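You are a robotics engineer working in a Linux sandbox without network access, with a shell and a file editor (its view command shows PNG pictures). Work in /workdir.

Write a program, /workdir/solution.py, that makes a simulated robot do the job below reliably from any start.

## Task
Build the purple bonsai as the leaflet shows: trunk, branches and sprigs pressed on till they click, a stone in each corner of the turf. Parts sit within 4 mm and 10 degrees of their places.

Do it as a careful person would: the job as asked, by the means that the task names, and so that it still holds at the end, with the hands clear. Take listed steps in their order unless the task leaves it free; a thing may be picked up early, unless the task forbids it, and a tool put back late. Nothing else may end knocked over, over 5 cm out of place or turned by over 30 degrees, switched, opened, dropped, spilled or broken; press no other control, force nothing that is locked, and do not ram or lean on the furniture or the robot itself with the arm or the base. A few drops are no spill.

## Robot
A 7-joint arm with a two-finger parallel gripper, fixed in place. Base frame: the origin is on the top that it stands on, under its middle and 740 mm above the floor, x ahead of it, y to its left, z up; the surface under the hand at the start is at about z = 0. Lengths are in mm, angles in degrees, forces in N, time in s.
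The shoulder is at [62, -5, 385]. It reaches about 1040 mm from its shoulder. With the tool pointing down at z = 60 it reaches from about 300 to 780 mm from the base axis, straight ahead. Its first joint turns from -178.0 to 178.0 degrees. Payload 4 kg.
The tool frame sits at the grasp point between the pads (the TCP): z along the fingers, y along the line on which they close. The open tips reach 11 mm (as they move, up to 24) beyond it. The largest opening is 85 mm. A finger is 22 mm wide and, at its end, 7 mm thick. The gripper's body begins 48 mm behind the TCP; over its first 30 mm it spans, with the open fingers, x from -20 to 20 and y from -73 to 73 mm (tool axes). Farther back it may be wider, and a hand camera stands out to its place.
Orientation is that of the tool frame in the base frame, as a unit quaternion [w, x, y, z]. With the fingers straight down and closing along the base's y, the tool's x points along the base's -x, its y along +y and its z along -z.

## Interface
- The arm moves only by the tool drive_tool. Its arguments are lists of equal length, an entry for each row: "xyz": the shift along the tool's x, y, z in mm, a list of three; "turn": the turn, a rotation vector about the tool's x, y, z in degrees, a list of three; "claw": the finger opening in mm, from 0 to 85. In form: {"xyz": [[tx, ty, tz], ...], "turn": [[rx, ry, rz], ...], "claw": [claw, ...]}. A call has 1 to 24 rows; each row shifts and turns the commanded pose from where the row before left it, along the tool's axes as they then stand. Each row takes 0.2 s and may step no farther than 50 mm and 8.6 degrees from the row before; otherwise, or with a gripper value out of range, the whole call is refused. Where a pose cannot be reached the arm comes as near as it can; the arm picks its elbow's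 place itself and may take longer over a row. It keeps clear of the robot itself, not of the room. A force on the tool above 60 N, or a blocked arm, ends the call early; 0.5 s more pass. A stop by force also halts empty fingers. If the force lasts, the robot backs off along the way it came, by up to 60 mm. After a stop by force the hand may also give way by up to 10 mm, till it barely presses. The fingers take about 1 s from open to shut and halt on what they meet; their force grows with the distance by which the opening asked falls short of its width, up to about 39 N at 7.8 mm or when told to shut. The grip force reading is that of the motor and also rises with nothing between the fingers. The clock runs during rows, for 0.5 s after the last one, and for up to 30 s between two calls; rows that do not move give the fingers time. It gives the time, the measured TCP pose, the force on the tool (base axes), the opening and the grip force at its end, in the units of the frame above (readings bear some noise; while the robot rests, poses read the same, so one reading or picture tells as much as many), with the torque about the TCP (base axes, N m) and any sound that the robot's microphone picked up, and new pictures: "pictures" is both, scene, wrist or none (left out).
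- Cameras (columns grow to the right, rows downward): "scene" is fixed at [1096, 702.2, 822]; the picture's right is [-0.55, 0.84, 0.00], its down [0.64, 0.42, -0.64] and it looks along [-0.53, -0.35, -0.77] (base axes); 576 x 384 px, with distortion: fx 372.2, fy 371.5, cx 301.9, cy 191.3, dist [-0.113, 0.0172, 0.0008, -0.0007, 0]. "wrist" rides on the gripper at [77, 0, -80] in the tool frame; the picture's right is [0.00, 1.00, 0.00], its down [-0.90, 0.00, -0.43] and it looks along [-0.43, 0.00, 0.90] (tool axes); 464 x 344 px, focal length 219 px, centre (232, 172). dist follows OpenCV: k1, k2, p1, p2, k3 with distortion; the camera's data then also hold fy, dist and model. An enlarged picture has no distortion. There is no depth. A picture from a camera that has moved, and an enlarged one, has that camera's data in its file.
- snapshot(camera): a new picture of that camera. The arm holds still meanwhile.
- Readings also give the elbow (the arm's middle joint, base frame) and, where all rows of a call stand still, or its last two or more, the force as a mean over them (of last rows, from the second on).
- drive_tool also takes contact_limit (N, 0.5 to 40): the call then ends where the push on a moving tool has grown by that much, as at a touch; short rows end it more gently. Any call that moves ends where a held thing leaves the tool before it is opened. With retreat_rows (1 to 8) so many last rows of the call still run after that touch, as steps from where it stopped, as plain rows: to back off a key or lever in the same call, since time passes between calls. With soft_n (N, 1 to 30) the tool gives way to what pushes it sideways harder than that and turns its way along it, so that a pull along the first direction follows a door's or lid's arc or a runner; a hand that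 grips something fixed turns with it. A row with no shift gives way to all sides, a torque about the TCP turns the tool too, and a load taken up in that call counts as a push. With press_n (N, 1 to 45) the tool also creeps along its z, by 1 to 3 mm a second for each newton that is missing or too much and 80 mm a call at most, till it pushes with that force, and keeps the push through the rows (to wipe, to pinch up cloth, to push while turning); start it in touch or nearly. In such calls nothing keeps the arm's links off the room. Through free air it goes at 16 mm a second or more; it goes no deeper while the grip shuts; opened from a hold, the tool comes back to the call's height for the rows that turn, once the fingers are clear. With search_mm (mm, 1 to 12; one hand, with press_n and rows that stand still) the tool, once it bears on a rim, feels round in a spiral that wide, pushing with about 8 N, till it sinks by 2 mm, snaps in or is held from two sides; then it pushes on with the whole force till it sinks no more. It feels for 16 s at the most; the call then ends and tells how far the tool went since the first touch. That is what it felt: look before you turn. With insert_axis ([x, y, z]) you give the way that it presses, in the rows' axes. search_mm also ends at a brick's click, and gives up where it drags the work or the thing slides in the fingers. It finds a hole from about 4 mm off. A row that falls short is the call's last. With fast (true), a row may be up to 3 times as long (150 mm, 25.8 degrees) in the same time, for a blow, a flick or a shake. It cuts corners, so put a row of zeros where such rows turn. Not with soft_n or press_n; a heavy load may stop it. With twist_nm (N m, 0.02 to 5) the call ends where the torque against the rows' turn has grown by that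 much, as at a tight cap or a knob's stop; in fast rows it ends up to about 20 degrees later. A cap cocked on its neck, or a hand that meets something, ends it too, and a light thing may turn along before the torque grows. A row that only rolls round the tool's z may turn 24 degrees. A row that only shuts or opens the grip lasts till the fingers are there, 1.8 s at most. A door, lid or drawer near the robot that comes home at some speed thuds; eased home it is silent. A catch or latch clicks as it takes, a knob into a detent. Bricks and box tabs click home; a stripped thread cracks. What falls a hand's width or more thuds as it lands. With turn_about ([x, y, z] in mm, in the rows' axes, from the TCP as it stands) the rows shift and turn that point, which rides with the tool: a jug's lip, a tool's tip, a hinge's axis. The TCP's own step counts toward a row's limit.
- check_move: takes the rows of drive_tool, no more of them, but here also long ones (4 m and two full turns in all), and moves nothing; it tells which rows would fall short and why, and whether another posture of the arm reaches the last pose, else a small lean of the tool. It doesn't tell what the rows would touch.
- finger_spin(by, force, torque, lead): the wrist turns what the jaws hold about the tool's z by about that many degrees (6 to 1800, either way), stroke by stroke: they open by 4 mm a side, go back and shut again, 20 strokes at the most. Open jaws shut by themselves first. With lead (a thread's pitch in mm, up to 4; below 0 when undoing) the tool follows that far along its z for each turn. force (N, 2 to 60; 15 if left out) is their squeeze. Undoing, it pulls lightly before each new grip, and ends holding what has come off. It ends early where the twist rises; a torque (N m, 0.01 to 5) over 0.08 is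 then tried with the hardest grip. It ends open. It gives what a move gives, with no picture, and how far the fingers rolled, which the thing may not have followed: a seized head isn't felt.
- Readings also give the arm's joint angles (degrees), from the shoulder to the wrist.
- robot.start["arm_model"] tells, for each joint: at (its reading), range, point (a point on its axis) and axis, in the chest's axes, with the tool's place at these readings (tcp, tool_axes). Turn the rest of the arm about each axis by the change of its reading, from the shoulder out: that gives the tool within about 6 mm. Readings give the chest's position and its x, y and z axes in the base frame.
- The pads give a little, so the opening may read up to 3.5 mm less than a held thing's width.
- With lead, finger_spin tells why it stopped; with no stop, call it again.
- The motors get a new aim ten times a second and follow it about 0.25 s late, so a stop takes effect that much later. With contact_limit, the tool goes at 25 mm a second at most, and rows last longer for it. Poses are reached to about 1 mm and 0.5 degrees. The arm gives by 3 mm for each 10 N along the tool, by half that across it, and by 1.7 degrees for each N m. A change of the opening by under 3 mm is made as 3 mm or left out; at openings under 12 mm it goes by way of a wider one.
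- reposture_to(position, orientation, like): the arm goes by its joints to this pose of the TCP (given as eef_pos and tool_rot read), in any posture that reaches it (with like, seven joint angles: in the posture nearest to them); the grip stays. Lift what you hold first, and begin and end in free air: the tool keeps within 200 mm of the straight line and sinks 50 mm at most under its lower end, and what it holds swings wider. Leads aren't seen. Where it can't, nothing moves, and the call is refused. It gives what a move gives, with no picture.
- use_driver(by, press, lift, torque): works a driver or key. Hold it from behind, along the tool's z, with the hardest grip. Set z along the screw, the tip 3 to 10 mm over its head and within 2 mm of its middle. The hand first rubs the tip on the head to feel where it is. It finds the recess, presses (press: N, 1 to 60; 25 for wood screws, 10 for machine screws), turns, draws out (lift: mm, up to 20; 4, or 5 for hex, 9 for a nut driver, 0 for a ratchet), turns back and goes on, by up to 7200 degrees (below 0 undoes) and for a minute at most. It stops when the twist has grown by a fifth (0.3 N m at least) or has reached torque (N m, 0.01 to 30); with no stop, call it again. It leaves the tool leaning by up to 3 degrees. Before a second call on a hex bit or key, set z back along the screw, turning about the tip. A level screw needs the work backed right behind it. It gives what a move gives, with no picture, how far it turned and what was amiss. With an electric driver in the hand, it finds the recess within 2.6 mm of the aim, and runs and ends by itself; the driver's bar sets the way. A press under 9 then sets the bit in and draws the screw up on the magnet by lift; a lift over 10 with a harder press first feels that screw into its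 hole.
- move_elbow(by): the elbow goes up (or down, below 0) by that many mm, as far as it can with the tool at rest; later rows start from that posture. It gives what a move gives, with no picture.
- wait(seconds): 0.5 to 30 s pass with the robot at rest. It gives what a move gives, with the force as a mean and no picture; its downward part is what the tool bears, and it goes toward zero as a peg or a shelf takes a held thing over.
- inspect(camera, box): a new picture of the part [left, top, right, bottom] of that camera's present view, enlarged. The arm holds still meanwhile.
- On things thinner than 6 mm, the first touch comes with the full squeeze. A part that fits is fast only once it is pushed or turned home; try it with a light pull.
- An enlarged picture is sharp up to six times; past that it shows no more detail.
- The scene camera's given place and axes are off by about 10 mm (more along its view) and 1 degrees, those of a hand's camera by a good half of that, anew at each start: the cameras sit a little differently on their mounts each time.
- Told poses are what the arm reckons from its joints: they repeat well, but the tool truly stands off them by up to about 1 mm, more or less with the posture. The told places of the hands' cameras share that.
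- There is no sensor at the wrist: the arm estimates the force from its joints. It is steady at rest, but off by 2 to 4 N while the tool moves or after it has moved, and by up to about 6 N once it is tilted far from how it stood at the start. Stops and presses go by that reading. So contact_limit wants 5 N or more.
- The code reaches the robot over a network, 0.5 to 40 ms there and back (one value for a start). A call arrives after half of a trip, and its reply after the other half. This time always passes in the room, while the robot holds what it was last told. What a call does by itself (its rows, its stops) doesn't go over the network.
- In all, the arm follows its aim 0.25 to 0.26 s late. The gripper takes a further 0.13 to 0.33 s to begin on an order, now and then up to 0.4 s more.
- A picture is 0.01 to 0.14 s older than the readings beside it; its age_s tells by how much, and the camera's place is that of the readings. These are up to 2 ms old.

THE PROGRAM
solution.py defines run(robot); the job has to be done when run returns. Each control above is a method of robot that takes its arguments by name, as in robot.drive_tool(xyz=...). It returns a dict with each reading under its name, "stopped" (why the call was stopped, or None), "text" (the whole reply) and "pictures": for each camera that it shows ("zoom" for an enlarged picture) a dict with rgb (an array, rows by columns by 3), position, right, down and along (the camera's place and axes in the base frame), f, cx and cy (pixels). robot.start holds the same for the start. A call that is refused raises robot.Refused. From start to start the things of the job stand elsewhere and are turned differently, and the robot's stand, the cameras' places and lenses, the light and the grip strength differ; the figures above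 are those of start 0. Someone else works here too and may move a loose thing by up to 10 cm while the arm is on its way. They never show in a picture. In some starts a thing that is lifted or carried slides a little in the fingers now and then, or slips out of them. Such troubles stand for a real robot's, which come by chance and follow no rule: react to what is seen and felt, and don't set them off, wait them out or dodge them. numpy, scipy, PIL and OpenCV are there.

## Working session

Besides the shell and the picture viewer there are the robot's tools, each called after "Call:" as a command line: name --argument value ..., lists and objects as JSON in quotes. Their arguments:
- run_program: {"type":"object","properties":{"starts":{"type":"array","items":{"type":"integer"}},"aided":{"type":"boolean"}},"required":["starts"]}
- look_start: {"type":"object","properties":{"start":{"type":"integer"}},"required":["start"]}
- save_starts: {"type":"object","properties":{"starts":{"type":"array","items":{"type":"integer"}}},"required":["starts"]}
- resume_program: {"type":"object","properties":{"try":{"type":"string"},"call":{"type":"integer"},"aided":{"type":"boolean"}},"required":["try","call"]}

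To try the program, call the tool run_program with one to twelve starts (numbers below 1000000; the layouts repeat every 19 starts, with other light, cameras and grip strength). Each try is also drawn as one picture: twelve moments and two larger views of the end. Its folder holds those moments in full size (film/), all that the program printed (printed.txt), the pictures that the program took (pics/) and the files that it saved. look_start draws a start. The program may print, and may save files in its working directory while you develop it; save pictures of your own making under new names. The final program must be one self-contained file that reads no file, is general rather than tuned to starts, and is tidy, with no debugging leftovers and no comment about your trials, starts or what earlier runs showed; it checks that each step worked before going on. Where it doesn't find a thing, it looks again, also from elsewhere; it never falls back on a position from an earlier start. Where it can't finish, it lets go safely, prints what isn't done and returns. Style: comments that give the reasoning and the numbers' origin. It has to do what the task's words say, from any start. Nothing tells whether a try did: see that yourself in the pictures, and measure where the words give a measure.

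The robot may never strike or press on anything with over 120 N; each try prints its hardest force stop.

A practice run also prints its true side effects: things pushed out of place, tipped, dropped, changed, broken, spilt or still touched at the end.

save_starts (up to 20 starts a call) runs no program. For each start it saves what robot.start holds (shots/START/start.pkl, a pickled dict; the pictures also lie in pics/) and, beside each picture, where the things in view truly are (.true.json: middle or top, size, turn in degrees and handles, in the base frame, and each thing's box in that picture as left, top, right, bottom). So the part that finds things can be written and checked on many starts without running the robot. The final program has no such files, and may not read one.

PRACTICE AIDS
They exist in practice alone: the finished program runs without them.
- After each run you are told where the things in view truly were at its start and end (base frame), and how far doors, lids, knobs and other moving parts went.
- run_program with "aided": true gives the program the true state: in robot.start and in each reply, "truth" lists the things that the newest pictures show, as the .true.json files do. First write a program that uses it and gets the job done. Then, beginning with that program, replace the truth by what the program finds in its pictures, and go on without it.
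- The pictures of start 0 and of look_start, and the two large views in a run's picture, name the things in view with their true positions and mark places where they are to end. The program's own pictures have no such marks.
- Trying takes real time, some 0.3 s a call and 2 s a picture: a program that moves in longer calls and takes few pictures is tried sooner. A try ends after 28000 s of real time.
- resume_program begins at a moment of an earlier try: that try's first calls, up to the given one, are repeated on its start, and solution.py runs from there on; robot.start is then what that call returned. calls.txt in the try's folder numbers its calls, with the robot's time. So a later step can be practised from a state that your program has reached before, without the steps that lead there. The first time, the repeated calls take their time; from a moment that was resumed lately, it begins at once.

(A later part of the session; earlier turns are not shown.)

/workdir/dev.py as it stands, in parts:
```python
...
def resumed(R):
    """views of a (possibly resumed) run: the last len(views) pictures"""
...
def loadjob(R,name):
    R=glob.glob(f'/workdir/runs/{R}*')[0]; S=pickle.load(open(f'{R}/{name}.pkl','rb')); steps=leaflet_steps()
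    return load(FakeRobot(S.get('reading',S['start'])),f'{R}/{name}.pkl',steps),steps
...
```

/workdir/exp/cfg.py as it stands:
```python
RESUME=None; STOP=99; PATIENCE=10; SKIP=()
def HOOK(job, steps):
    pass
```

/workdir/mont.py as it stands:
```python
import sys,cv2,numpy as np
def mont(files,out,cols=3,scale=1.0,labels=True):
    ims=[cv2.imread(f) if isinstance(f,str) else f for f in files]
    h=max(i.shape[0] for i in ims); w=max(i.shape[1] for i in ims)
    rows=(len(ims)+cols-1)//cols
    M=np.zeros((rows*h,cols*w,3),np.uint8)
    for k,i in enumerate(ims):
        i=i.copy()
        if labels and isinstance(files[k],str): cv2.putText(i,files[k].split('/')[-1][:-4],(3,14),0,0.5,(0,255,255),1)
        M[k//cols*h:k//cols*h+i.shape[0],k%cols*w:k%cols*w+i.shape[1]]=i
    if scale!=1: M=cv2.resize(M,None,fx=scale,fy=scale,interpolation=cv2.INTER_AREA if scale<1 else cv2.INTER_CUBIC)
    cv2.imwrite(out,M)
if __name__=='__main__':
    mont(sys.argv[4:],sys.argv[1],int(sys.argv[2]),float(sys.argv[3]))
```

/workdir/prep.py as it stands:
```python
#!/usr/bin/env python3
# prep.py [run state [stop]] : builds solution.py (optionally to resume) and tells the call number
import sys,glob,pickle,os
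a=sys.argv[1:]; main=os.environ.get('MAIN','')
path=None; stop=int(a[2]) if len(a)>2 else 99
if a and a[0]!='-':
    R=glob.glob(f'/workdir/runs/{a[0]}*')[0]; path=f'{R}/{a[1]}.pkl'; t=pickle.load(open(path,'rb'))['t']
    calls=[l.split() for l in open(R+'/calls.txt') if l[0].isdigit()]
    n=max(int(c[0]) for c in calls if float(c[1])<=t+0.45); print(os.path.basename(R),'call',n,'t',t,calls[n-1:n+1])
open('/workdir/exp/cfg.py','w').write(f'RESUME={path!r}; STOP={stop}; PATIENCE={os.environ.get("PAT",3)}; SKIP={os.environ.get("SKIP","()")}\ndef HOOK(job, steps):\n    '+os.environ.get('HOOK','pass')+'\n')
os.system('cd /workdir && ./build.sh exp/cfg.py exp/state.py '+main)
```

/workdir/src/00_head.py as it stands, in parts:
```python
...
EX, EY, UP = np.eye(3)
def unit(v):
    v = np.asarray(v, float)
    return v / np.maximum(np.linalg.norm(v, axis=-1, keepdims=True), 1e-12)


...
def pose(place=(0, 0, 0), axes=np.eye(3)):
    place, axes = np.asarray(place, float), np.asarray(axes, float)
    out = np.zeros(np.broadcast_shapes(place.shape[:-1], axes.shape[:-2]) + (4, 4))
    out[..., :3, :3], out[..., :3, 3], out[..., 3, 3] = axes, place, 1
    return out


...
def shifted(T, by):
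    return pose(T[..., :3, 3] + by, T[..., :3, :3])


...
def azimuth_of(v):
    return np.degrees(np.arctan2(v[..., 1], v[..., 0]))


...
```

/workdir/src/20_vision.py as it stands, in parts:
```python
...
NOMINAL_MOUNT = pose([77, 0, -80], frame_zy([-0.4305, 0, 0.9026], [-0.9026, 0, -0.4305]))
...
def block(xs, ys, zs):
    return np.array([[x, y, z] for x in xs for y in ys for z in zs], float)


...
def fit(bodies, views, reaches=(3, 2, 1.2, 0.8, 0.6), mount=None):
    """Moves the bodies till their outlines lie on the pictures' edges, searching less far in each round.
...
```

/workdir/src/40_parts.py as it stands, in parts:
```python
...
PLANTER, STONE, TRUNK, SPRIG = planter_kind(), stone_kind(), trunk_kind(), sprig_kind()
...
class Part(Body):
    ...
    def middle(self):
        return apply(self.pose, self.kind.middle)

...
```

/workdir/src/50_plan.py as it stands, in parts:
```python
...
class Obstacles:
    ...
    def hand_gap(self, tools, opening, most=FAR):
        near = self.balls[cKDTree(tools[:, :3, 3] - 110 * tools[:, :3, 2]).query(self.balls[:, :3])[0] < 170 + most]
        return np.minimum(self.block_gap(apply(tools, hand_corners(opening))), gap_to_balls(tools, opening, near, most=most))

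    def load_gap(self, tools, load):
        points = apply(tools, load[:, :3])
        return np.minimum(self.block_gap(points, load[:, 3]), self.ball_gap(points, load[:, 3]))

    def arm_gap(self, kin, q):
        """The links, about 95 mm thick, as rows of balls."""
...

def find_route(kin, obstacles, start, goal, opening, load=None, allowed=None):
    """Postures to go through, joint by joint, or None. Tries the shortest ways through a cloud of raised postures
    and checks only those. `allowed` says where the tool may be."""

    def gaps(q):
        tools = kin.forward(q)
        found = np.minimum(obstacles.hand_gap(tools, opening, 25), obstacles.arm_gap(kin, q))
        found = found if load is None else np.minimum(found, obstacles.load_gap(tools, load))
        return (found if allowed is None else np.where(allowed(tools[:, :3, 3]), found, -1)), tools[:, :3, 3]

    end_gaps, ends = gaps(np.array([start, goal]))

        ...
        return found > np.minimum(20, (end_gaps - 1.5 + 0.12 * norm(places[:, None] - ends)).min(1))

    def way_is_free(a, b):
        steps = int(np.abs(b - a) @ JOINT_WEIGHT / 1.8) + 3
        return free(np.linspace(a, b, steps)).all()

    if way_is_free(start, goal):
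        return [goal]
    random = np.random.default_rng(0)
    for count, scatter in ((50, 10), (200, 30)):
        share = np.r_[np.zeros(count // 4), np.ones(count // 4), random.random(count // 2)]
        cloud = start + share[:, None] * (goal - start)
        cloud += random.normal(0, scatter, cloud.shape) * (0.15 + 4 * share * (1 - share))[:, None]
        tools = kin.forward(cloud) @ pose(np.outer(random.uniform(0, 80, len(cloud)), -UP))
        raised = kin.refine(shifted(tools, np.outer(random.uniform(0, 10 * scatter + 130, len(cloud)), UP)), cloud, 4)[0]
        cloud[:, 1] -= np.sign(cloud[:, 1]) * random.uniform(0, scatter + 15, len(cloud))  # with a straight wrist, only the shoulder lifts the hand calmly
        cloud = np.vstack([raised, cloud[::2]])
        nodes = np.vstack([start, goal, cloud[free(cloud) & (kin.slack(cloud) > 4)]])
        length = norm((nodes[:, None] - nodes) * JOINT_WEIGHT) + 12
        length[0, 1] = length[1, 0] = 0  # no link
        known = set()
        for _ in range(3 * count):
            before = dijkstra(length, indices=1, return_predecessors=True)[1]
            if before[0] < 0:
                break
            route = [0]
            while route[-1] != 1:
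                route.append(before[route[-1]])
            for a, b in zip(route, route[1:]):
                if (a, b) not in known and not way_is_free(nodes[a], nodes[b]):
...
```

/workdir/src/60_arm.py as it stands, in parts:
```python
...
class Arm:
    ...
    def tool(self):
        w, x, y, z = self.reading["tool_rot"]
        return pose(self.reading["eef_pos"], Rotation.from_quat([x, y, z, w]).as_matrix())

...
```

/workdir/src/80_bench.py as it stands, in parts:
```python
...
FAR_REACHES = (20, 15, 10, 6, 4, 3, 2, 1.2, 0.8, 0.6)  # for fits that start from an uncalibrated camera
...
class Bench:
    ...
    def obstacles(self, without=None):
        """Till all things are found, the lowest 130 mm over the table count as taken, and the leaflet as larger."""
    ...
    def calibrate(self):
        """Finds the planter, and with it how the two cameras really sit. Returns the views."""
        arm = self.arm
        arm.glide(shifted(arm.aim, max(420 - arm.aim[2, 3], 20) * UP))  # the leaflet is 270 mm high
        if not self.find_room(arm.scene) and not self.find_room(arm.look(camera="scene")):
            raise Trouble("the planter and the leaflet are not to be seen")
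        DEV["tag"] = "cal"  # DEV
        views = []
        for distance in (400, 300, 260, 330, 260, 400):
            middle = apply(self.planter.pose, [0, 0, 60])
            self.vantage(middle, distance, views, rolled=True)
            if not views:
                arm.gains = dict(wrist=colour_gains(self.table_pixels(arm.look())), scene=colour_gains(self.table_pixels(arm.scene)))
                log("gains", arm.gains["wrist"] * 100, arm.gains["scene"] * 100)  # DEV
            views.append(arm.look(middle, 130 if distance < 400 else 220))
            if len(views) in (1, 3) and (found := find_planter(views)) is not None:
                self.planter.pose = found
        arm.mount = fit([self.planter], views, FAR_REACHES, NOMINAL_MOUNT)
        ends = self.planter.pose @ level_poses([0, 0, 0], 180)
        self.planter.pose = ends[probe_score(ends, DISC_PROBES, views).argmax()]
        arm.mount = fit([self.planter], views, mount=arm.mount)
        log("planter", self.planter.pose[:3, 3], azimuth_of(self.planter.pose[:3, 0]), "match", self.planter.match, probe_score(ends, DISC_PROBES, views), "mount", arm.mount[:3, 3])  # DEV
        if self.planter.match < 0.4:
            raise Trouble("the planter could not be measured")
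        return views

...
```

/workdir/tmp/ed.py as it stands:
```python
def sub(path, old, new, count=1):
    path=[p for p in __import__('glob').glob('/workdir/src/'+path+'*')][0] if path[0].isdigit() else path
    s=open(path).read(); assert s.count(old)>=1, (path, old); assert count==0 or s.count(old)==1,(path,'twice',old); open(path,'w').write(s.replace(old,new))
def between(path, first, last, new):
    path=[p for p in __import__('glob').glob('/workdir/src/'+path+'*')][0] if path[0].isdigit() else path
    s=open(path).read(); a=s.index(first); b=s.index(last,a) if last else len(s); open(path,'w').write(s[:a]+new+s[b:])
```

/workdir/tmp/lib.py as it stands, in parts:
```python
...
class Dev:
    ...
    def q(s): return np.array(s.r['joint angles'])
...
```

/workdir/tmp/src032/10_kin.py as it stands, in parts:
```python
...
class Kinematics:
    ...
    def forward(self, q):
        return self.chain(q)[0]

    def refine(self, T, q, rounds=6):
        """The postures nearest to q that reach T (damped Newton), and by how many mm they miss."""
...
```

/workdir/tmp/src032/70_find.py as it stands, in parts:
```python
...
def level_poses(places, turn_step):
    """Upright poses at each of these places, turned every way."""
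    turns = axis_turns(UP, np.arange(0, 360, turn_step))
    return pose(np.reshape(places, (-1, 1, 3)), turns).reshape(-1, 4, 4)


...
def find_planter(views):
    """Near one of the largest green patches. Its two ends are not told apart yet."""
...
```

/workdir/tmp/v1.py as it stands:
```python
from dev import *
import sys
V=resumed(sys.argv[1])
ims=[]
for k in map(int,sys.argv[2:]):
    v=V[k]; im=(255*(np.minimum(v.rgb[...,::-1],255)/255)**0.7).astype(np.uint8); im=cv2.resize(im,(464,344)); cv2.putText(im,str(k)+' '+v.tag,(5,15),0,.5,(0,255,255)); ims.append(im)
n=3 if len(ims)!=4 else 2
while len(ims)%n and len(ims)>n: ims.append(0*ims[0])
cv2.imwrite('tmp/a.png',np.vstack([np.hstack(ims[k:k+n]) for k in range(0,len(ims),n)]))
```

```bash
cd /workdir && grep -HE "^ *[0-9]+ planter \[" runs/03[0-8]*/log.txt | sed 's/runs.\(.*\).log.txt.*match \(....\).*mount/\2 \1/' | sort | awk 'NR<=8 || NR%8==0'; grep -h "mount refit" runs/03[4-8]*/log.txt | cut -c1-120; awk '$1>=1325 && $1<=1338' runs/038_start78/log.txt | grep -vE "picture|dq|wait" | cut -c1-150;  awk '$1>=1476 && $1<=1520' runs/038_start78/log.txt | grep -vE "picture|dq|wait" | cut -c1-150 | head -14; cat > tmp/t32.py <<'EOF'
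from dev import *
job,steps=loadjob('038_start78','held12')
ob=job.obstacles(); q=job.arm.joints; print(q, job.arm.opening)
T=job.kin.forward(q[None]); print(T[0,:3,3], job.arm.tool[:3,3])
print(ob.hand_gap(T,31,25), ob.arm_gap(job.kin,q[None]), ob.load_gap(T,job.held.balls))
print([(p.kind.name,p.middle.round()) for p in job.loose])
for up in (5,10,20,40,80):
    qq,m=job.kin.refine(shifted(T[0],up*UP),q); TT=job.kin.forward(qq[None]); print(up,qq.round(),ob.hand_gap(TT,31,25), ob.arm_gap(job.kin,qq[None]), ob.load_gap(TT,job.held.balls))
EOF
python tmp/t32.py
```

```text
0.10 033_start37 [ 74.9   3.3 -85. ]
0.30 038_start76 [ 82.6   2.1 -83. ]
0.67 032_start35 [ 84.6  -0.5 -84.9]
0.68 032_start22 [ 80.5   1.5 -80. ]
0.69 033_start45 [ 77.1  -3.7 -81.8]
0.71 037_start73 [ 63.    3.7 -67.9]
0.72 030_start0 [ 73.6   3.5 -69.2]
0.72 038_start89 [ 80.6   2.5 -84.2]
0.75 032_start28 [ 68.3  -1.8 -69.6]
0.76 031_start32 [ 82.7   2.3 -81. ]
0.77 031_start30 [ 73.7  -7.  -78.8]
0.78 034_start51 [ 79.2   0.4 -79.7]
  68 mount refit [-0.4 -0.1  0.3] [ 0.1  0.  -0. ] match 0.79
  86 mount refit [-0.1 -0.  -0.1] [ 0.   0.  -0.1] match 0.76
  68 mount refit [-0.  -0.1 -0.4] [0.  0.  0.2] match 0.74
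  72 mount refit [0.  0.2 0.2] [ 0.  -0.1  0.2] match 0.72
  63 mount refit [ 0.4 -0.5  0.5] [-0.   0.1 -0.2] match 0.75
  63 mount refit [-0.2 -0.2 -0. ] [ 0.   0.1 -0.2] match 0.74
  71 mount refit [0.1 0.1 0.3] [-0.  -0.1  0.2] match 0.74
  78 mount refit [1.2 0.5 0.3] [-0.1  0.  -0.4] match 0.74
  81 mount refit [ 0.2 -0.2  0. ] [-0.   0.  -0.1] match 0.76
  69 mount refit [ 0.1 -0.3  0.4] [-0.   0.1 -0.2] match 0.75
  78 mount refit [-0.  -0.6  0.1] [0.  0.1 0. ] match 0.75
  74 mount refit [-0.2 -0.1  1.5] [-0.   0.1 -0.1] match 0.75
  70 mount refit [ 0.2 -1.6 -0.2] [-0.   0.3 -0.3] match 0.73
  70 mount refit [ 0.3 -0.2  0.1] [-0.   0.   0.1] match 0.74
  99 mount refit [-0.6  0.4  0.5] [ 0.1 -0.  -0.1] match 0.77
  66 mount refit [ 0.4 -0.1 -0.1] [-0.1  0.1 -0.2] match 0.74
  65 mount refit [0.1 0.5 0.5] [-0.  -0.2  0.3] match 0.78
  72 mount refit [0.7 1.4 1.9] [-0.2  0.  -1. ] match 0.72
1325 drive_tool {} -> t1454 [360.4, 49.8, 132.7] F[-1.9, 1.7, 0.5] w56.0 joints allow a turn about the tool's z of: [330.0, -160.0]
1325 route 1 miss 0.0 [  7.  52.   2. 105. -13.  56. 144.] False
1326 reposture_to {} -> t1456 [352.7, 66.4, 113.5] F[0.8, 2.3, -1.0] w56.0 
1327 reposture_to {} -> t1458 [344.0, 81.3, 95.0] F[0.1, -1.5, -0.3] w56.0 
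1327 grip 213 cost 1.5 width 42.0 z in part [ 0.6 -0.6 -0.5] at [-11.6  11.6  52.5] z [-0.5  0.1 -0.8]
1328 sharpened 0.3 2.2 match 0.85 94
1328    truth [286.0, 101.0, 21.0] 56.0 90 err [ 0.6 -0.8  0.1] az 55 tilt 90
1329 drive_tool {} -> t1460 [327.7, 87.5, 68.4] F[1.1, 1.7, 0.7] w56.0 joints allow a turn about the tool's z of: [360.0, -110.0]
1331 drive_tool {'contact_limit': 7} -> t1463 [307.0, 90.9, 36.6] F[-0.8, 1.0, -0.1] w56.0 joints allow a turn about the tool's z of: [360.0, -110.0]
1333 drive_tool {} -> t1464 [307.6, 91.3, 37.3] F[-1.6, 0.1, 2.4] w30.8 joints allow a turn about the tool's z of: [360.0, -110.0]
1337 drive_tool {'contact_limit': 25} -> t1468 [307.7, 91.0, 76.9] F[-0.5, 0.9, -1.4] w30.8 joints allow a turn about the tool's z of: [360.0, -110.0]
1476 route None miss 0.0 [46. 66. -0. 49. 56. 88. 61.] False
1476 TROUBLE no way to carry the sprig there
1476 STATE trouble2 t 1468.8
1510 drive_tool {'contact_limit': 15} -> t1501 [308.1, 91.2, 102.0] F[0.8, 0.5, -1.9] w30.8 joints allow a turn about the tool's z of: [360.0, -120.0]
1510 bring [40.8 41.  41.6 42.3] 18 False
[  82.4   60.   -29.6   98.4 -137.5  -65.4  -15.4] 32.5
[ 71.64 353.86  77.04] [ 70.7 354.1  76.8]
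[25.] [40.] [25.2]
[('sprig', array([368., 308.,  21.])), ('sprig', array([225., 298.,  35.])), ('sprig', array([ 68., 442.,  21.])), ('sprig', array([365., 198.,  21.])), ('sprig', array([428.,  52.,  25.]))]
5 [  82.   59.  -30.   98. -138.  -66.  -15.] [25.] [40.] [29.99]
10 [  82.   59.  -30.   99. -138.  -66.  -15.] [25.] [40.] [34.99]
20 [  82.   58.  -31.   99. -139.  -67.  -14.] [25.] [40.] [40.]
40 [  81.   55.  -32.   99. -140.  -69.  -13.] [25.] [40.] [40.]
80 [  80.   51.  -33.   98. -142.  -73.  -11.] [25.] [40.] [40.]
```

```bash
cd /workdir && sed -i "s/'held12'/'trouble2'/" tmp/t32.py && python tmp/t32.py; awk '$1>=1510 && $1<=1560' runs/038_start78/log.txt | grep -vE "picture|wait" | cut -c1-150 | head -14
```

```text
[  8.2  53.1  -0.3 111.3 -12.9  48.6 143.9] 30.8
[307.42  91.45  77.01] [307.6  90.9  76.7]
[25.] [40.] [32.35]
[('sprig', array([368., 308.,  21.])), ('sprig', array([225., 298.,  35.])), ('sprig', array([ 85., 334.,  21.])), ('sprig', array([ 68., 442.,  21.])), ('sprig', array([365., 198.,  21.]))]
5 [  8.  52.  -0. 111. -13.  49. 144.] [25.] [40.] [33.88]
10 [  8.  52.  -0. 112. -13.  50. 144.] [25.] [40.] [36.41]
20 [  8.  50.  -0. 112. -13.  51. 143.] [25.] [40.] [40.]
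40 [  8.  48.   0. 112. -12.  54. 143.] [25.] [40.] [40.]
80 [  9.  42.   0. 112. -12.  59. 142.] [25.] [40.] [40.]
1510 drive_tool {'contact_limit': 15} -> t1501 [308.1, 91.2, 102.0] F[0.8, 0.5, -1.9] w30.8 joints allow a turn about the tool's z of: [360.0, -120.0]
1510 bring [40.8 41.  41.6 42.3] 18 False
1521 route 3 miss 0.0 [  36.   50.   -2.  125. -106.  -34.    9.] True
1534 reposture_to {} -> t1514 [240.3, 78.4, 174.6] F[0.2, 1.8, -0.8] w30.8 
1534    dq [ 0. -0.  0.  0. -0. -0. -0.] dt 1.3 [  8.  50.  -0. 112. -12.  52. 143.] [ 12.  38.   3. 122. -12.  57. 142.]
1536 reposture_to {} -> t1516 [340.4, 112.8, 162.3] F[0.2, 1.7, -1.5] w30.8 
1536    dq [-3. -0. -3.  0.  2. -1. -2.] dt 1.9 [ 12.  38.   4. 122. -12.  57. 142.] [ 19.  29.  12. 128. -32.  35. 129.]
1538 reposture_to {} -> t1518 [437.8, 74.5, 202.2] F[2.0, 1.0, -0.6] w30.8 
1538    dq [ 1.  0.  1.  0. -2.  0.  2.] dt 1.9 [ 16.  29.   9. 128. -29.  34. 127.] [ 26.  21.  20. 133. -51.  13. 116.]
1540 reposture_to {} -> t1520 [470.1, -26.0, 268.6] F[1.5, 2.5, -1.2] w30.8 
1540    dq [ 4.  0.  4. -0. -2.  1.  1.] dt 1.8 [ 26.  21.  22. 134. -53.  13. 118.] [ 32.  13.  29. 139. -70.  -9. 103.]
1543 reposture_to {} -> t1522 [485.7, 9.1, 218.6] F[1.8, 0.4, 0.9] w30.8 
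1543    dq [ 1.  0.  1. -0. -0.  0.  0.] dt 2.2 [ 36.  14.  33. 139. -71.  -8. 104.] [ 36.  26.  21. 134. -83. -17.  73.]
1545 reposture_to {} -> t1524 [469.4, 45.4, 150.6] F[1.7, 0.6, -0.9] w30.8 
```

```bash
cd /workdir && cat > tmp/t32.py <<'EOF'
from dev import *
import inspect as I
job,steps=loadjob('038_start78','trouble2')
ob=job.obstacles(); q=job.arm.joints
goals=[[-3,57,0,70,-64,73,-57],[47,59,0,65,62,76,57],[-2,72,0,35,-54,97,-66],[46,62,0,57,59,82,59]]
load=job.held.balls
for g in goals:
    T=job.kin.forward(np.array([g],float)); print(T[0,:3,3],ob.hand_gap(T,31,25), ob.arm_gap(job.kin,np.array([g],float)), ob.load_gap(T,load))
up=job.kin.refine(shifted(job.kin.forward(q),25*UP),q)[0]
for name,a in (('start',q),('up',up)):
  for g in goals[:2]:
    t=time.time(); r=find_route(job.kin,ob,a,np.array(g,float),31,load); print(name,r and len(r),'%.1f'%(time.time()-t))
hub=np.array([20,0,0,80,0,80,0.])
print(job.kin.forward(hub)[:3,3])
for a,b in ((q,hub),(hub,goals[0]),(hub,goals[1])):
    t=time.time(); r=find_route(job.kin,ob,np.array(a,float),np.array(b,float),31,load); print('hub',r and len(r),'%.1f'%(time.time()-t))
# gaps straight up / straight back
for d in ([0,0,1],[-.5,0,1],[0,-1,1]):
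    qq=q; out=[]
    for k in range(1,16):
        qq,m=job.kin.refine(shifted(job.kin.forward(q),20*k*unit(d)),qq); TT=job.kin.forward(qq[None]); out.append(min(ob.hand_gap(TT,31,25)[0], ob.arm_gap(job.kin,qq[None])[0], ob.load_gap(TT,load)[0]))
    print(d,np.round(out))
EOF
python tmp/t32.py
```

```text
[671.63 235.32 266.94] [11.] [40.] [29.66]
[665.36 261.67 266.74] [14.] [40.] [29.06]
[680.52 228.04 261.51] [25.] [40.] [23.76]
[670.23 255.02 270.75] [22.] [40.] [33.62]
start None 10.0
start None 10.2
up None 9.0
up 3 1.5
[449.99 143.27 569.26]
hub 2 0.1
hub 2 0.0
hub 2 0.0
[0, 0, 1] [25. 25. 25. 25. 25. 25. 25. 25. 25. 25. 25. 25. 25. 25. 25.]
[-0.5, 0, 1] [25. 25. 25. 25. 25. 25. 25. 25. 25. 25. 25. 25. 25. 25. 25.]
[0, -1, 1] [ 25.  25.  25.  25.  23.  18.  13.   8.   4.  -1.  -3.  -3. -12. -27. -41.]
```

```bash
cd /workdir/tmp && cat > e1.py <<'EOF'
from ed import *
sub('50', '''def find_route(kin, obstacles, start, goal, opening, load=None, allowed=None):
    """Postures to go through, joint by joint, or None. Tries the shortest ways through a cloud of raised postures
    and checks only those. `allowed` says where the tool may be."""
''', '''def waypoints(kin, start, goal):
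    """Clouds of postures that may lead round what is in the way: raised ones near the direct way, then farther
    from it, and last with the upper arm upright, where the hand is over everything and can turn at will."""
    random = np.random.default_rng(0)
    for count, scatter in ((50, 10), (200, 30)):
        share = np.r_[np.zeros(count // 4), np.ones(count // 4), random.random(count // 2)]
        cloud = start + share[:, None] * (goal - start)
        cloud += random.normal(0, scatter, cloud.shape) * (0.15 + 4 * share * (1 - share))[:, None]
        tools = kin.forward(cloud) @ pose(np.outer(random.uniform(0, 80, len(cloud)), -UP))
        raised = kin.refine(shifted(tools, np.outer(random.uniform(0, 10 * scatter + 130, len(cloud)), UP)), cloud, 4)[0]
        # With a straight wrist, only the shoulder lifts the hand calmly.
        cloud[:, 1] -= np.sign(cloud[:, 1]) * random.uniform(0, scatter + 15, len(cloud))
        yield np.vstack([raised, cloud[::2]])
    cloud = start + block((0, 0.5, 1), (0, 0.5, 1), [0])[:, [0, 2, 2, 2, 1, 1, 1]] * (goal - start)
    cloud[:, 1:4] = 0, 0, 80
    yield np.vstack([cloud, raised[:count // 2:5]])


def find_route(kin, obstacles, start, goal, opening, load=None, allowed=None):
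    """Postures to go through, joint by joint, or None. Tries the shortest ways through a cloud of postures
    and checks only those. `allowed` says where the tool may be."""
''')
between('50', '''    random = np.random.default_rng(0)
    for count, scatter in ((50, 10), (200, 30)):
        share = np.r_[np.zeros(count // 4), np.ones(count // 4), random.random(count // 2)]
        cloud = start + share[:, None] * (goal - start)
        cloud += random.normal(0, scatter, cloud.shape) * (0.15 + 4 * share * (1 - share))[:, None]
        tools = kin.forward(cloud) @ pose(np.outer(random.uniform(0, 80, len(cloud)), -UP))
        raised = kin.refine(shifted(tools, np.outer(random.uniform(0, 10 * scatter + 130, len(cloud)), UP)), cloud, 4)[0]
        cloud[:, 1] -= np.sign(cloud[:, 1]) * random.uniform(0, scatter + 15, len(cloud))  # with''', '        nodes = np.vstack([start, goal', '''    for cloud in waypoints(kin, start, goal):
''')
sub('50', 'for _ in range(3 * count):', 'for _ in range(max(2 * len(cloud), 150)):')
EOF
python e1.py; cd .. && PAT=10 ./prep.py - - && python tmp/t32.py | sed -n 5,8p; sed -n '/^def fit(/,/^def fit_across/p' src/20_vision.py; grep -n "MOUNT" src/*.py | cut -c1-200
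```

```text
2781 solution.py
start 3 10.2
start 3 11.0
up 3 9.4
up 3 1.6
def fit(bodies, views, reaches=(3, 2, 1.2, 0.8, 0.6), mount=None):
    """Moves the bodies till their outlines lie on the pictures' edges, searching less far in each round.
    Each view's camera may give a little. With a mount, that is fitted too and returned."""
    count = len(bodies)
    first_view = 6 * count + 6
    # Blur fattens a view's outlines by some 0.4 pixels, and a grip makes a sprig's stem look up to 0.6 mm leaner.
    play = np.concatenate([np.full(6, 1e-4) if b.play is None else b.play for b in bodies]
                          + [MOUNT_PLAY if mount is not None else np.full(6, 1e-4)]
                          + [np.r_[view.play, 0.4, 0.6] for view in views])
    state = np.zeros(len(play))
    starts, tools = [b.pose for b in bodies], [v.tool for v in views]
    cameras = [v.pose for v in views]
    first_mount = mount
    for reach in list(reaches) + [None]:
        H, g = np.diag(play ** -2.0), -state / play ** 2
        good, seen = np.zeros((2, len(views), count))
        for k, view in enumerate(views):
            o = measure_outline(view, bodies, reach or reaches[-1])
            if o is None:
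                continue
            J = np.zeros((len(o["offset"]), len(play)))
            column, counts = first_view + 8 * k, np.ones(len(J), bool)
            for number, body in enumerate(bodies):
                rows, pivot = o["body"] == number, apply(body.placed(view), body.pivot)
                counts[rows] = norm(o["point"][rows] - pivot) < body.focus
                J[rows, 6 * number:6 * number + 6] = twist_rows(o, rows, pivot, view.tool[:3, :3] if body.held else np.eye(3))
                if view.fixed or not body.held:
                    J[rows, column:column + 6] = -twist_rows(o, rows, (cameras[k] if view.fixed else tools[k])[:3, 3])
                J[rows, column + 7] = body.held * o["lilac"][rows] * o["scale"][rows]
            if not view.fixed:
                J[:, 6 * count:first_view] = -twist_rows(o, slice(None), view.pose[:3, 3], view.tool[:3, :3])
            J[:, column + 6] = np.hypot(1, 0.6 * o["scale"])  # the models too are fat or lean, by some 0.2 mm
            error = o["offset"] - J[:, column + 6:column + 8] @ state[column + 6:column + 8]
            width = np.maximum(0.3 * (reach or reaches[-1]) * o["scale"], 0.5)
            weight = counts * o["clear"] / (1 + (error / width) ** 2) ** 2 / np.maximum(width, 1.0) ** 2
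            H += J.T @ (J * weight[:, None])
            g += J.T @ (weight * error)
            np.add.at(good[k], o["body"], counts & (o["clear"] > 0.2) & (np.abs(error) < np.maximum(0.55 * o["scale"], 0.9)))
            np.add.at(seen[k], o["body"], counts)
        if reach is None:
            break
        state += np.linalg.solve(H, g)
        for number, body in enumerate(bodies):
            body.pose = nudged(starts[number], state[6 * number:6 * number + 6], apply(starts[number], body.pivot))
        if mount is not None:
            mount = nudged(first_mount, state[6 * count:first_view])
        for k, view in enumerate(views):
            give = state[first_view + 8 * k:]
            if view.fixed:
                view.pose = nudged(cameras[k], give)
            else:
                view.tool = nudged(tools[k], give)
                view.pose = view.tool @ (inv(tools[k]) @ cameras[k] if mount is None else mount)
    for number, body in enumerate(bodies):
        body.seen, body.seen_in = int(seen[:, number].sum()), good[:, number].astype(int)
        body.match = good[:, number].sum() / max(body.seen, 1)
    DEV["H"] = H  # DEV
    for view, tool, camera in zip(views, tools, cameras):
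        view.fitted = view.pose
        view.tool, view.pose = tool, camera if mount is None or view.fixed else tool @ mount
    return mount



def fit_across(bodies, view, reaches):
src/20_vision.py:4:NOMINAL_MOUNT = pose([77, 0, -80], frame_zy([-0.4305, 0, 0.9026], [-0.9026, 0, -0.4305]))
src/20_vision.py:5:MOUNT_PLAY = np.array([6, 6, 12, 0.7, 0.7, 0.7])  # its mounting error, from the same source
src/20_vision.py:322:                          + [MOUNT_PLAY if mount is not None else np.full(6, 1e-4)]
src/60_arm.py:14:        self.mount = NOMINAL_MOUNT
src/80_bench.py:130:        arm.mount = fit([self.planter], views, FAR_REACHES, NOMINAL_MOUNT)
```

```bash
cd /workdir && cat > tmp/t33.py <<'EOF'
from dev import *
V=resumed('038_start76'); print(V.tags[:16])
def get():
    vs=[copy(V[k]) for k in range(2,8)]
    for v in vs: v.pose=v.tool@NOMINAL_MOUNT
    return vs
vs=get(); P=find_planter(vs[:3]); print(P[:3,3],azimuth_of(P[:3,0]))
for name,reaches,m0 in [('plain',FAR_REACHES,NOMINAL_MOUNT),('twice',FAR_REACHES*2,NOMINAL_MOUNT),('slow',(25,20,17,14,12,10,8,6,5,4,3,2,1.2,.8,.6),NOMINAL_MOUNT)]+[(str(s),FAR_REACHES,shifted(NOMINAL_MOUNT,s)) for s in ([6,6,0],[-6,6,0],[6,-6,0],[-6,-6,0])]:
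    vs=get()
    for v in vs: v.pose=v.tool@m0
    t=time.time(); pl=Part(PLANTER,P,play=(15,15,0.5,0.05,0.05,5)); m=fit([pl],vs,reaches,m0)
    print(name,m[:3,3],pl.pose[:3,3],'%.2f'%pl.match,pl.seen_in,'%.1fs'%(time.time()-t))
EOF
python tmp/t33.py; python tmp/v1.py 038_start76 2 3 4 5 6 7
```

```text
['cal', 'cal', 'cal', 'cal', 'cal', 'cal', 'cal', 'cal', 'cal', 'cal', 'cal', 'cal', 'cal', 'cal', 'near', 'near']
[517.14 232.15   0.  ] 179.7451061237127
plain [ 81.87   1.78 -83.61] [519.33 232.91   0.69] 0.30 [79 28 64 80 74 18] 0.1s
twice [ 72.37   8.31 -80.9 ] [521.45 239.3   -0.85] 0.75 [ 88 205 146 120 203  86] 0.2s
slow [ 72.33   8.29 -80.9 ] [521.44 239.28  -0.86] 0.75 [ 88 205 144 121 203  86] 0.1s
[6, 6, 0] [ 82.95   2.98 -82.55] [519.59 232.47   0.55] 0.31 [84 29 61 82 81 18] 0.1s
[-6, 6, 0] [ 72.26   8.36 -80.93] [521.44 239.27  -0.85] 0.75 [ 88 205 144 120 203  86] 0.1s
[6, -6, 0] [ 86.24  -6.94 -86.07] [518.18 229.26   0.64] 0.25 [32 43 71 76 65  5] 0.1s
[-6, -6, 0] [ 78.07  -4.67 -85.83] [517.62 231.63  -0.3 ] 0.29 [60 47 77 88 57  5] 0.1s
```

View /workdir/tmp/a.png

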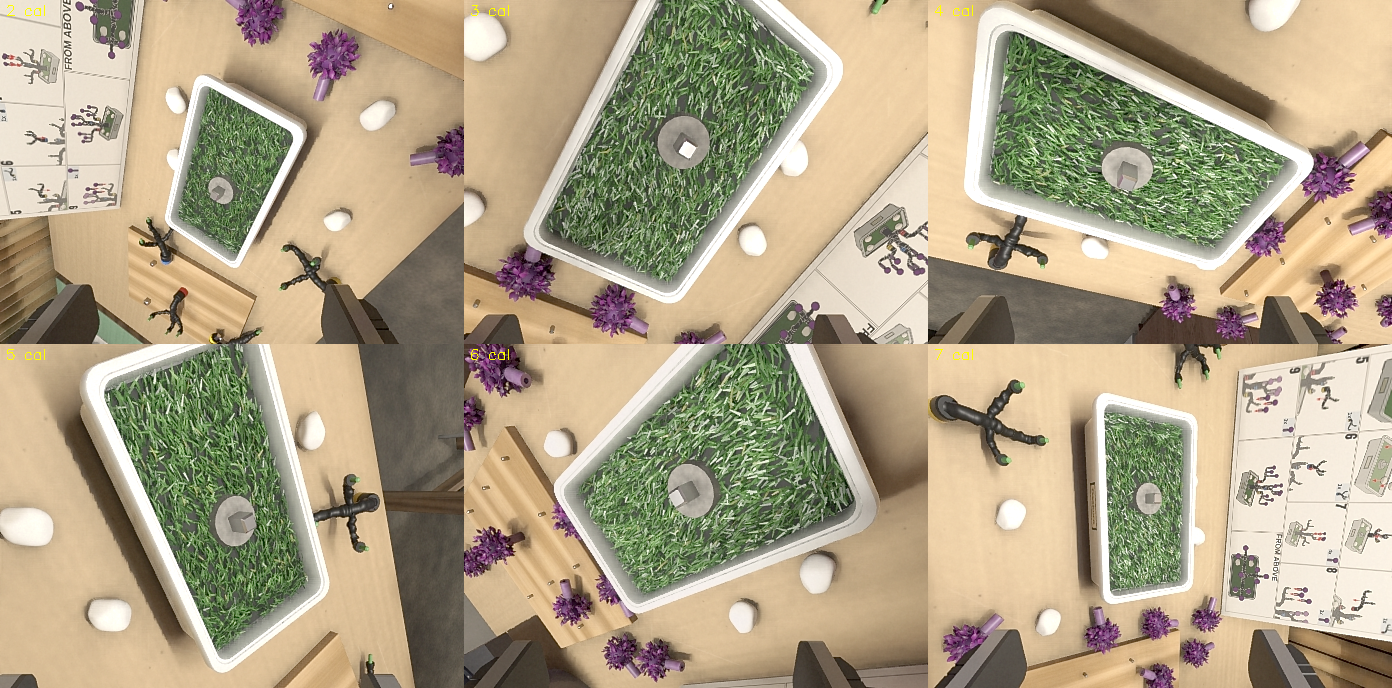

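```bash
cd /workdir/tmp && cat > e1.py <<'EOF'
from ed import *
sub('80', '''        arm.mount = fit([self.planter], views, FAR_REACHES, NOMINAL_MOUNT)
''', '''        rough = self.planter.pose
        for shift in block((0, -8, 8), (0, -8, 8), [0]):  # a fit may get caught on a wrong edge of the rim
            self.planter.pose = rough
            arm.mount = fit([self.planter], views, 2 * FAR_REACHES, shifted(NOMINAL_MOUNT, shift))
            if self.planter.match > 0.5:
                break
''')
sub('80', 'if self.planter.match < 0.4:', 'if self.planter.match < 0.5:')
sub('20', '''    first_mount = mount
    for reach''', '''    first_mount = mount
    for view in views:
        view.pose = view.pose if mount is None or view.fixed else view.tool @ mount
    for reach''')
EOF
python e1.py; cd .. && PAT=10 ./prep.py - - && cat > tmp/t33.py <<'EOF'
from dev import *
for R in sorted(glob.glob('/workdir/runs/03[3-8]*/views.pkl')):
    R=R.split('/')[-2]
    try: V=resumed(R); assert V.tags[0]=='cal'; vs=[copy(V[k]) for k in range(2,8)]
    except Exception as e: print(R,'-'); continue
    for v in vs: v.pose=v.tool@NOMINAL_MOUNT
    P=find_planter(vs[:3]); out=[]
    for end in P@level_poses([0,0,0],180):
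      for k,shift in enumerate(block((0,-8,8),(0,-8,8),[0])):
        pl=Part(PLANTER,end,play=(15,15,0.5,0.05,0.05,5)); m=fit([pl],vs,2*FAR_REACHES,shifted(NOMINAL_MOUNT,shift))
        if pl.match>0.5: break
      out.append('%d %.2f %s'%(k,pl.match,m[:3,3]))
    print(R,*out)
EOF
python tmp/t33.py
```

```text
2788 solution.py
033_start23 0 0.75 [ 78.33  -5.36 -79.63] 0 0.75 [ 78.32  -5.37 -79.63]
033_start25 0 0.77 [ 79.77  -2.33 -81.81] 0 0.77 [ 79.77  -2.33 -81.81]
033_start37 0 0.70 [ 81.97  -6.36 -79.9 ] 0 0.70 [ 81.94  -6.34 -79.93]
033_start45 0 0.73 [ 78.02  -3.25 -82.64] 0 0.73 [ 78.01  -3.24 -82.64]
033_start48 0 0.77 [ 82.16  -5.53 -85.26] 0 0.77 [ 82.14  -5.55 -85.27]
033_start54 0 0.73 [ 82.26  -3.73 -83.61] 0 0.73 [ 82.25  -3.74 -83.61]
034_start25 0 0.77 [ 80.    -2.54 -82.23] 0 0.77 [ 80.    -2.54 -82.23]
034_start37 0 0.76 [ 78.32  -2.09 -80.95] 0 0.76 [ 78.31  -2.07 -80.95]
034_start46 0 0.73 [ 79.84  -0.2  -76.52] 0 0.73 [ 79.83  -0.21 -76.52]
034_start49 0 0.74 [ 68.89  -1.48 -71.35] 0 0.74 [ 68.87  -1.47 -71.35]
034_start51 0 0.75 [ 78.47  -0.09 -81.2 ] 0 0.75 [ 78.49  -0.1  -81.2 ]
034_start52 0 0.76 [ 75.42   3.43 -75.32] 0 0.76 [ 75.43   3.45 -75.32]
035_start51 -
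037_start53 0 0.75 [ 74.61  -0.93 -82.5 ] 0 0.75 [ 74.65  -0.91 -82.51]
037_start56 0 0.76 [ 79.38  -3.06 -85.95] 0 0.76 [ 79.36  -3.09 -85.95]
037_start61 0 0.78 [ 79.82   0.04 -73.17] 0 0.77 [ 79.81   0.   -73.18]
037_start67 0 0.75 [ 79.72   1.49 -86.25] 0 0.75 [ 79.72   1.49 -86.25]
037_start70 0 0.77 [ 78.76  -1.06 -87.01] 0 0.77 [ 78.81  -1.03 -87.01]
037_start73 0 0.74 [ 64.03   3.11 -67.78] 0 0.74 [ 64.03   3.11 -67.79]
038_start62 0 0.76 [ 75.55   0.12 -78.66] 0 0.76 [ 75.54   0.12 -78.66]
038_start72 0 0.74 [ 68.42   3.46 -75.02] 0 0.74 [ 68.41   3.48 -75.03]
038_start76 0 0.75 [ 72.37   8.31 -80.9 ] 0 0.75 [ 72.38   8.32 -80.88]
038_start78 0 0.77 [ 73.44   2.72 -79.95] 0 0.76 [ 73.44   2.73 -79.94]
038_start79 0 0.77 [ 77.13  -1.35 -80.3 ] 0 0.77 [ 77.17  -1.34 -80.3 ]
038_start89 0 0.73 [ 80.6    2.01 -84.16] 0 0.73 [ 80.61   2.03 -84.15]
```

```bash
cd /workdir && cat build.sh && cat src/00_head.py src/05_dev.py && FINAL=1 ./build.sh && sed -n '/^# -* .*pictures\|^NOMINAL_MOUNT/,/^def fit(/p' solution.py
```

```text
#!/bin/bash
# ./build.sh [extra files]: all of src/ (plus extras) -> solution.py ; FINAL=1 strips the DEV lines
cd /workdir; cat src/*.py "$@" > solution.py
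if [ -n "$FINAL" ]; then sed -i '/# DEV$/d' solution.py; fi
python3 -m py_compile solution.py && wc -l solution.py
from contextlib import suppress
from copy import copy
from functools import cached_property, lru_cache

import cv2
import numpy as np
from scipy import ndimage
from scipy.optimize import least_squares
from scipy.sparse.csgraph import dijkstra
from scipy.spatial import ConvexHull, cKDTree
from scipy.spatial.distance import cdist
from scipy.spatial.transform import Rotation

# ---------------------------------------------------------------- geometry
# Poses are 4 x 4 matrices, lengths mm, angles degrees unless said otherwise.

EX, EY, UP = np.eye(3)


def unit(v):
    v = np.asarray(v, float)
    return v / np.maximum(np.linalg.norm(v, axis=-1, keepdims=True), 1e-12)


def norm(v):
    return np.linalg.norm(v, axis=-1)


def rot(vector):
    """Rotation matrix of a rotation vector in degrees."""
    return Rotation.from_rotvec(np.radians(vector)).as_matrix()


def rotvec(matrix):
    return np.degrees(Rotation.from_matrix(matrix).as_rotvec())


def pose(place=(0, 0, 0), axes=np.eye(3)):
    place, axes = np.asarray(place, float), np.asarray(axes, float)
    out = np.zeros(np.broadcast_shapes(place.shape[:-1], axes.shape[:-2]) + (4, 4))
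    out[..., :3, :3], out[..., :3, 3], out[..., 3, 3] = axes, place, 1
    return out


def inv(T):
    back = np.swapaxes(T[..., :3, :3], -1, -2)
    return pose(-(back @ T[..., :3, 3:])[..., 0], back)


def apply(T, points):
    """Points (n x 3, or one) carried by a pose or by a stack of poses."""
    points = np.asarray(points, float)
    if points.ndim == 1:
        return T[..., :3, :3] @ points + T[..., :3, 3]
    return points @ np.swapaxes(T[..., :3, :3], -1, -2) + T[..., None, :3, 3]


def shifted(T, by):
    return pose(T[..., :3, 3] + by, T[..., :3, :3])


def nudged(T, six, about=None):
    """T shifted by six[:3] and turned by six[3:] (base axes) about a point, by default its origin."""
    about = T[:3, 3] if about is None else about
    turn = rot(six[3:6])
    return pose(turn @ (T[:3, 3] - about) + about + six[:3], turn @ T[:3, :3])


def frame_zy(z, y):
    """Axes with this z, and y as near to the given one as can be."""
    z = unit(z)
    x = unit(np.cross(y, z))
    return np.stack([x, np.cross(z, x), np.broadcast_to(z, x.shape)], -1)


def heading(azimuth, elevation=0.0):
    a, e = np.broadcast_arrays(np.radians(azimuth), np.radians(elevation))
    return np.stack([np.cos(a) * np.cos(e), np.sin(a) * np.cos(e), np.sin(e)], -1)


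def azimuth_of(v):
    return np.degrees(np.arctan2(v[..., 1], v[..., 0]))


def wrap(angle):
    return (angle + 180.0) % 360.0 - 180.0


def angle_between(a, b):
    return np.degrees(np.arccos(np.clip(np.sum(unit(a) * unit(b), -1), -1, 1)))


def gap(A, B):
    """Distance and angle between two poses."""
    return norm(A[:3, 3] - B[:3, 3]), norm(rotvec(A[:3, :3].T @ B[:3, :3]))


def between(A, B, share):
    turn = rotvec(A[:3, :3].T @ B[:3, :3])
    return pose(A[:3, 3] + share * (B[:3, 3] - A[:3, 3]), A[:3, :3] @ rot(share * turn))


import pickle, time, sys, traceback  # DEV
np.set_printoptions(precision=1, suppress=True, linewidth=200)  # DEV
DEV = dict(file=None, views=[], tag="", robot=None, t0=time.time())  # DEV
def log(*a):  # DEV
    if DEV["robot"] is None: return  # DEV
    if DEV["file"] is None: DEV["file"] = open("log.txt", "w")  # DEV
    print("%4d" % (time.time() - DEV["t0"]), *a, file=DEV["file"], flush=True)  # DEV
def brief(r):  # DEV
    known = ("t:", "eef_pos", "tool_rot", "ft_force", "mean force", "moment", "grip", "joint angles", "elbow", "chest")  # DEV
    extra = " | ".join(l for l in r["text"].splitlines() if not l.startswith(known))  # DEV
    return "t%.0f %s F%s w%.1f %s" % (r["t"], r["eef_pos"], r["ft_force"], r["grip_width"], extra[:330])  # DEV
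def keep(view, picture, arm):  # DEV
    view.number = len(DEV["views"]) + 1  # DEV
    DEV["views"].append(dict({k: v for k, v in picture.items() if k != "rgb"}, tool=None if view.fixed else view.tool, pose=view.pose, opening=arm.opening, q=arm.joints, arm_tool=arm.tool, tag=DEV["tag"], sum=int(picture["rgb"].sum())))  # DEV
    log("picture", view.number, DEV["tag"], "f%d" % picture["f"])  # DEV
def save(name, thing):  # DEV
    pickle.dump(thing, open(name + ".pkl", "wb"))  # DEV
def note_truth(part, tool=np.eye(4)):  # DEV
    things = DEV.get("truth") or []  # DEV
    things = things["things"] if isinstance(things, dict) else things  # DEV
    T = tool @ part.pose  # DEV
    centre = {"sprig": (0, 0, 30), "stone": (0, 0, 10), "trunk": (1, 17, 89), "long branch": (48, -1, 37), "short branch": (39.5, 0, 36), "forked branch": (34, 0, 37)}[part.kind.name]  # DEV
    mine = apply(T, centre)  # DEV
    near = [t for t in things if part.kind.name in t["name"]]  # DEV
    if near: t = min(near, key=lambda t: norm(t["centre"] - mine)); log("   truth", t["centre"], t["yaw"], t["tilt"], "err", mine - t["centre"], "az %.0f tilt %.0f" % (azimuth_of(T[:3, 0]), angle_between(T[:3, 2], UP)))  # DEVSorry: IndentationError: expected an indented block after 'if' statement on line 2581 (solution.py, line 2582)
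```

```bash
cd /workdir && grep -n "# DEV$" src/[1-9]*.py | grep -vE ":\s*(log\(|DEV\[\"tag\"\]|dump\(|save\()" | cut -c1-200; sed -n 2576,2584p solution.py; cat prep.py
```

```text
src/20_vision.py:373:    DEV["H"] = H  # DEV
src/60_arm.py:44:        DEV["cpu"] = time.process_time()  # DEV
src/60_arm.py:122:        t0, q0 = self.reading["t"] + time.process_time() - DEV.get("cpu", 0), self.joints  # DEV
src/60_arm.py:153:        self.reading = dict(self.reading, t=reply.get("t", self.reading["t"])); DEV["cpu"] = time.process_time()  # DEV
src/60_arm.py:155:        DEV["truth"] = reply.get("truth")  # DEV
src/60_arm.py:161:        keep(view, picture, self)  # DEV
src/72_find_parts.py:111:    DEV["sprig"] = [w[0] for w in ways]  # DEV
src/80_bench.py:219:            before = arm.mount  # DEV
src/85_hold.py:166:        DEV["held"] = held  # DEV
src/85_hold.py:216:        before = part.pose  # DEV
src/85_hold.py:286:        before = held.pose  # DEV
src/85_hold.py:299:        len(cost) and log("bring", np.sort(cost)[:4], np.argmin(cost), on_pin and self.blindness(tools, q, goals[0], obstacles)[np.argmin(cost)])  # DEV
src/90_job.py:47:        before = held.pose  # DEV
src/90_job.py:259:                self.surveyed and dump(self, "trouble%d" % self.mishaps)  # DEV
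src/90_job.py:269:        if RESUME: self.attempt = lambda *a, f=self.attempt, **k: delattr(self, "attempt")  # DEV
src/90_job.py:276:                if steps.index(step) > STOP: return  # DEV
src/90_job.py:277:                if steps.index(step) in SKIP: continue  # DEV
src/90_job.py:283:            if SKIP: return  # DEV
src/90_job.py:301:    DEV["robot"] = robot; DEV["start"] = robot.start  # DEV
src/90_job.py:302:    if RESUME: robot = Resumed(robot)  # DEV
src/90_job.py:304:    if RESUME: job = load(robot.real, RESUME, steps)  # DEV
src/90_job.py:305:    HOOK(job, steps)  # DEV
src/90_job.py:310:    except Exception as e: print(repr(e)); log(traceback.format_exc())  # DEV
src/90_job.py:315:    print(len(left), "left,", job.mishaps, "mishaps"); return  # DEV
    def review(self):
        """Looks over the whole tree: a falling part may have moved a stone, or the hand may have brushed a sprig off."""
        views = self.look_round(apply(self.planter.pose, [0, 0, 200]), 330, 170, 3, (55, 42, 30))
        self.follow_planter(views)
        for step, part in list(zip(self.built, self.tree())):
            if step.kind is SPRIG:
            if step.kind is STONE or step.kind is SPRIG and presence(part, views) < 0.3:
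                self.attempt(self.check, step, (3.8, 8.5), tries=1)

#!/usr/bin/env python3
# prep.py [run state [stop]] : builds solution.py (optionally to resume) and tells the call number
import sys,glob,pickle,os
a=sys.argv[1:]; main=os.environ.get('MAIN','')
path=None; stop=int(a[2]) if len(a)>2 else 99
if a and a[0]!='-':
    R=glob.glob(f'/workdir/runs/{a[0]}*')[0]; path=f'{R}/{a[1]}.pkl'; t=pickle.load(open(path,'rb'))['t']
    calls=[l.split() for l in open(R+'/calls.txt') if l[0].isdigit()]
    n=max(int(c[0]) for c in calls if float(c[1])<=t+0.45); print(os.path.basename(R),'call',n,'t',t,calls[n-1:n+1])
open('/workdir/exp/cfg.py','w').write(f'RESUME={path!r}; STOP={stop}; PATIENCE={os.environ.get("PAT",3)}; SKIP={os.environ.get("SKIP","()")}\ndef HOOK(job, steps):\n    '+os.environ.get('HOOK','pass')+'\n')
os.system('cd /workdir && ./build.sh exp/cfg.py exp/state.py '+main)
```

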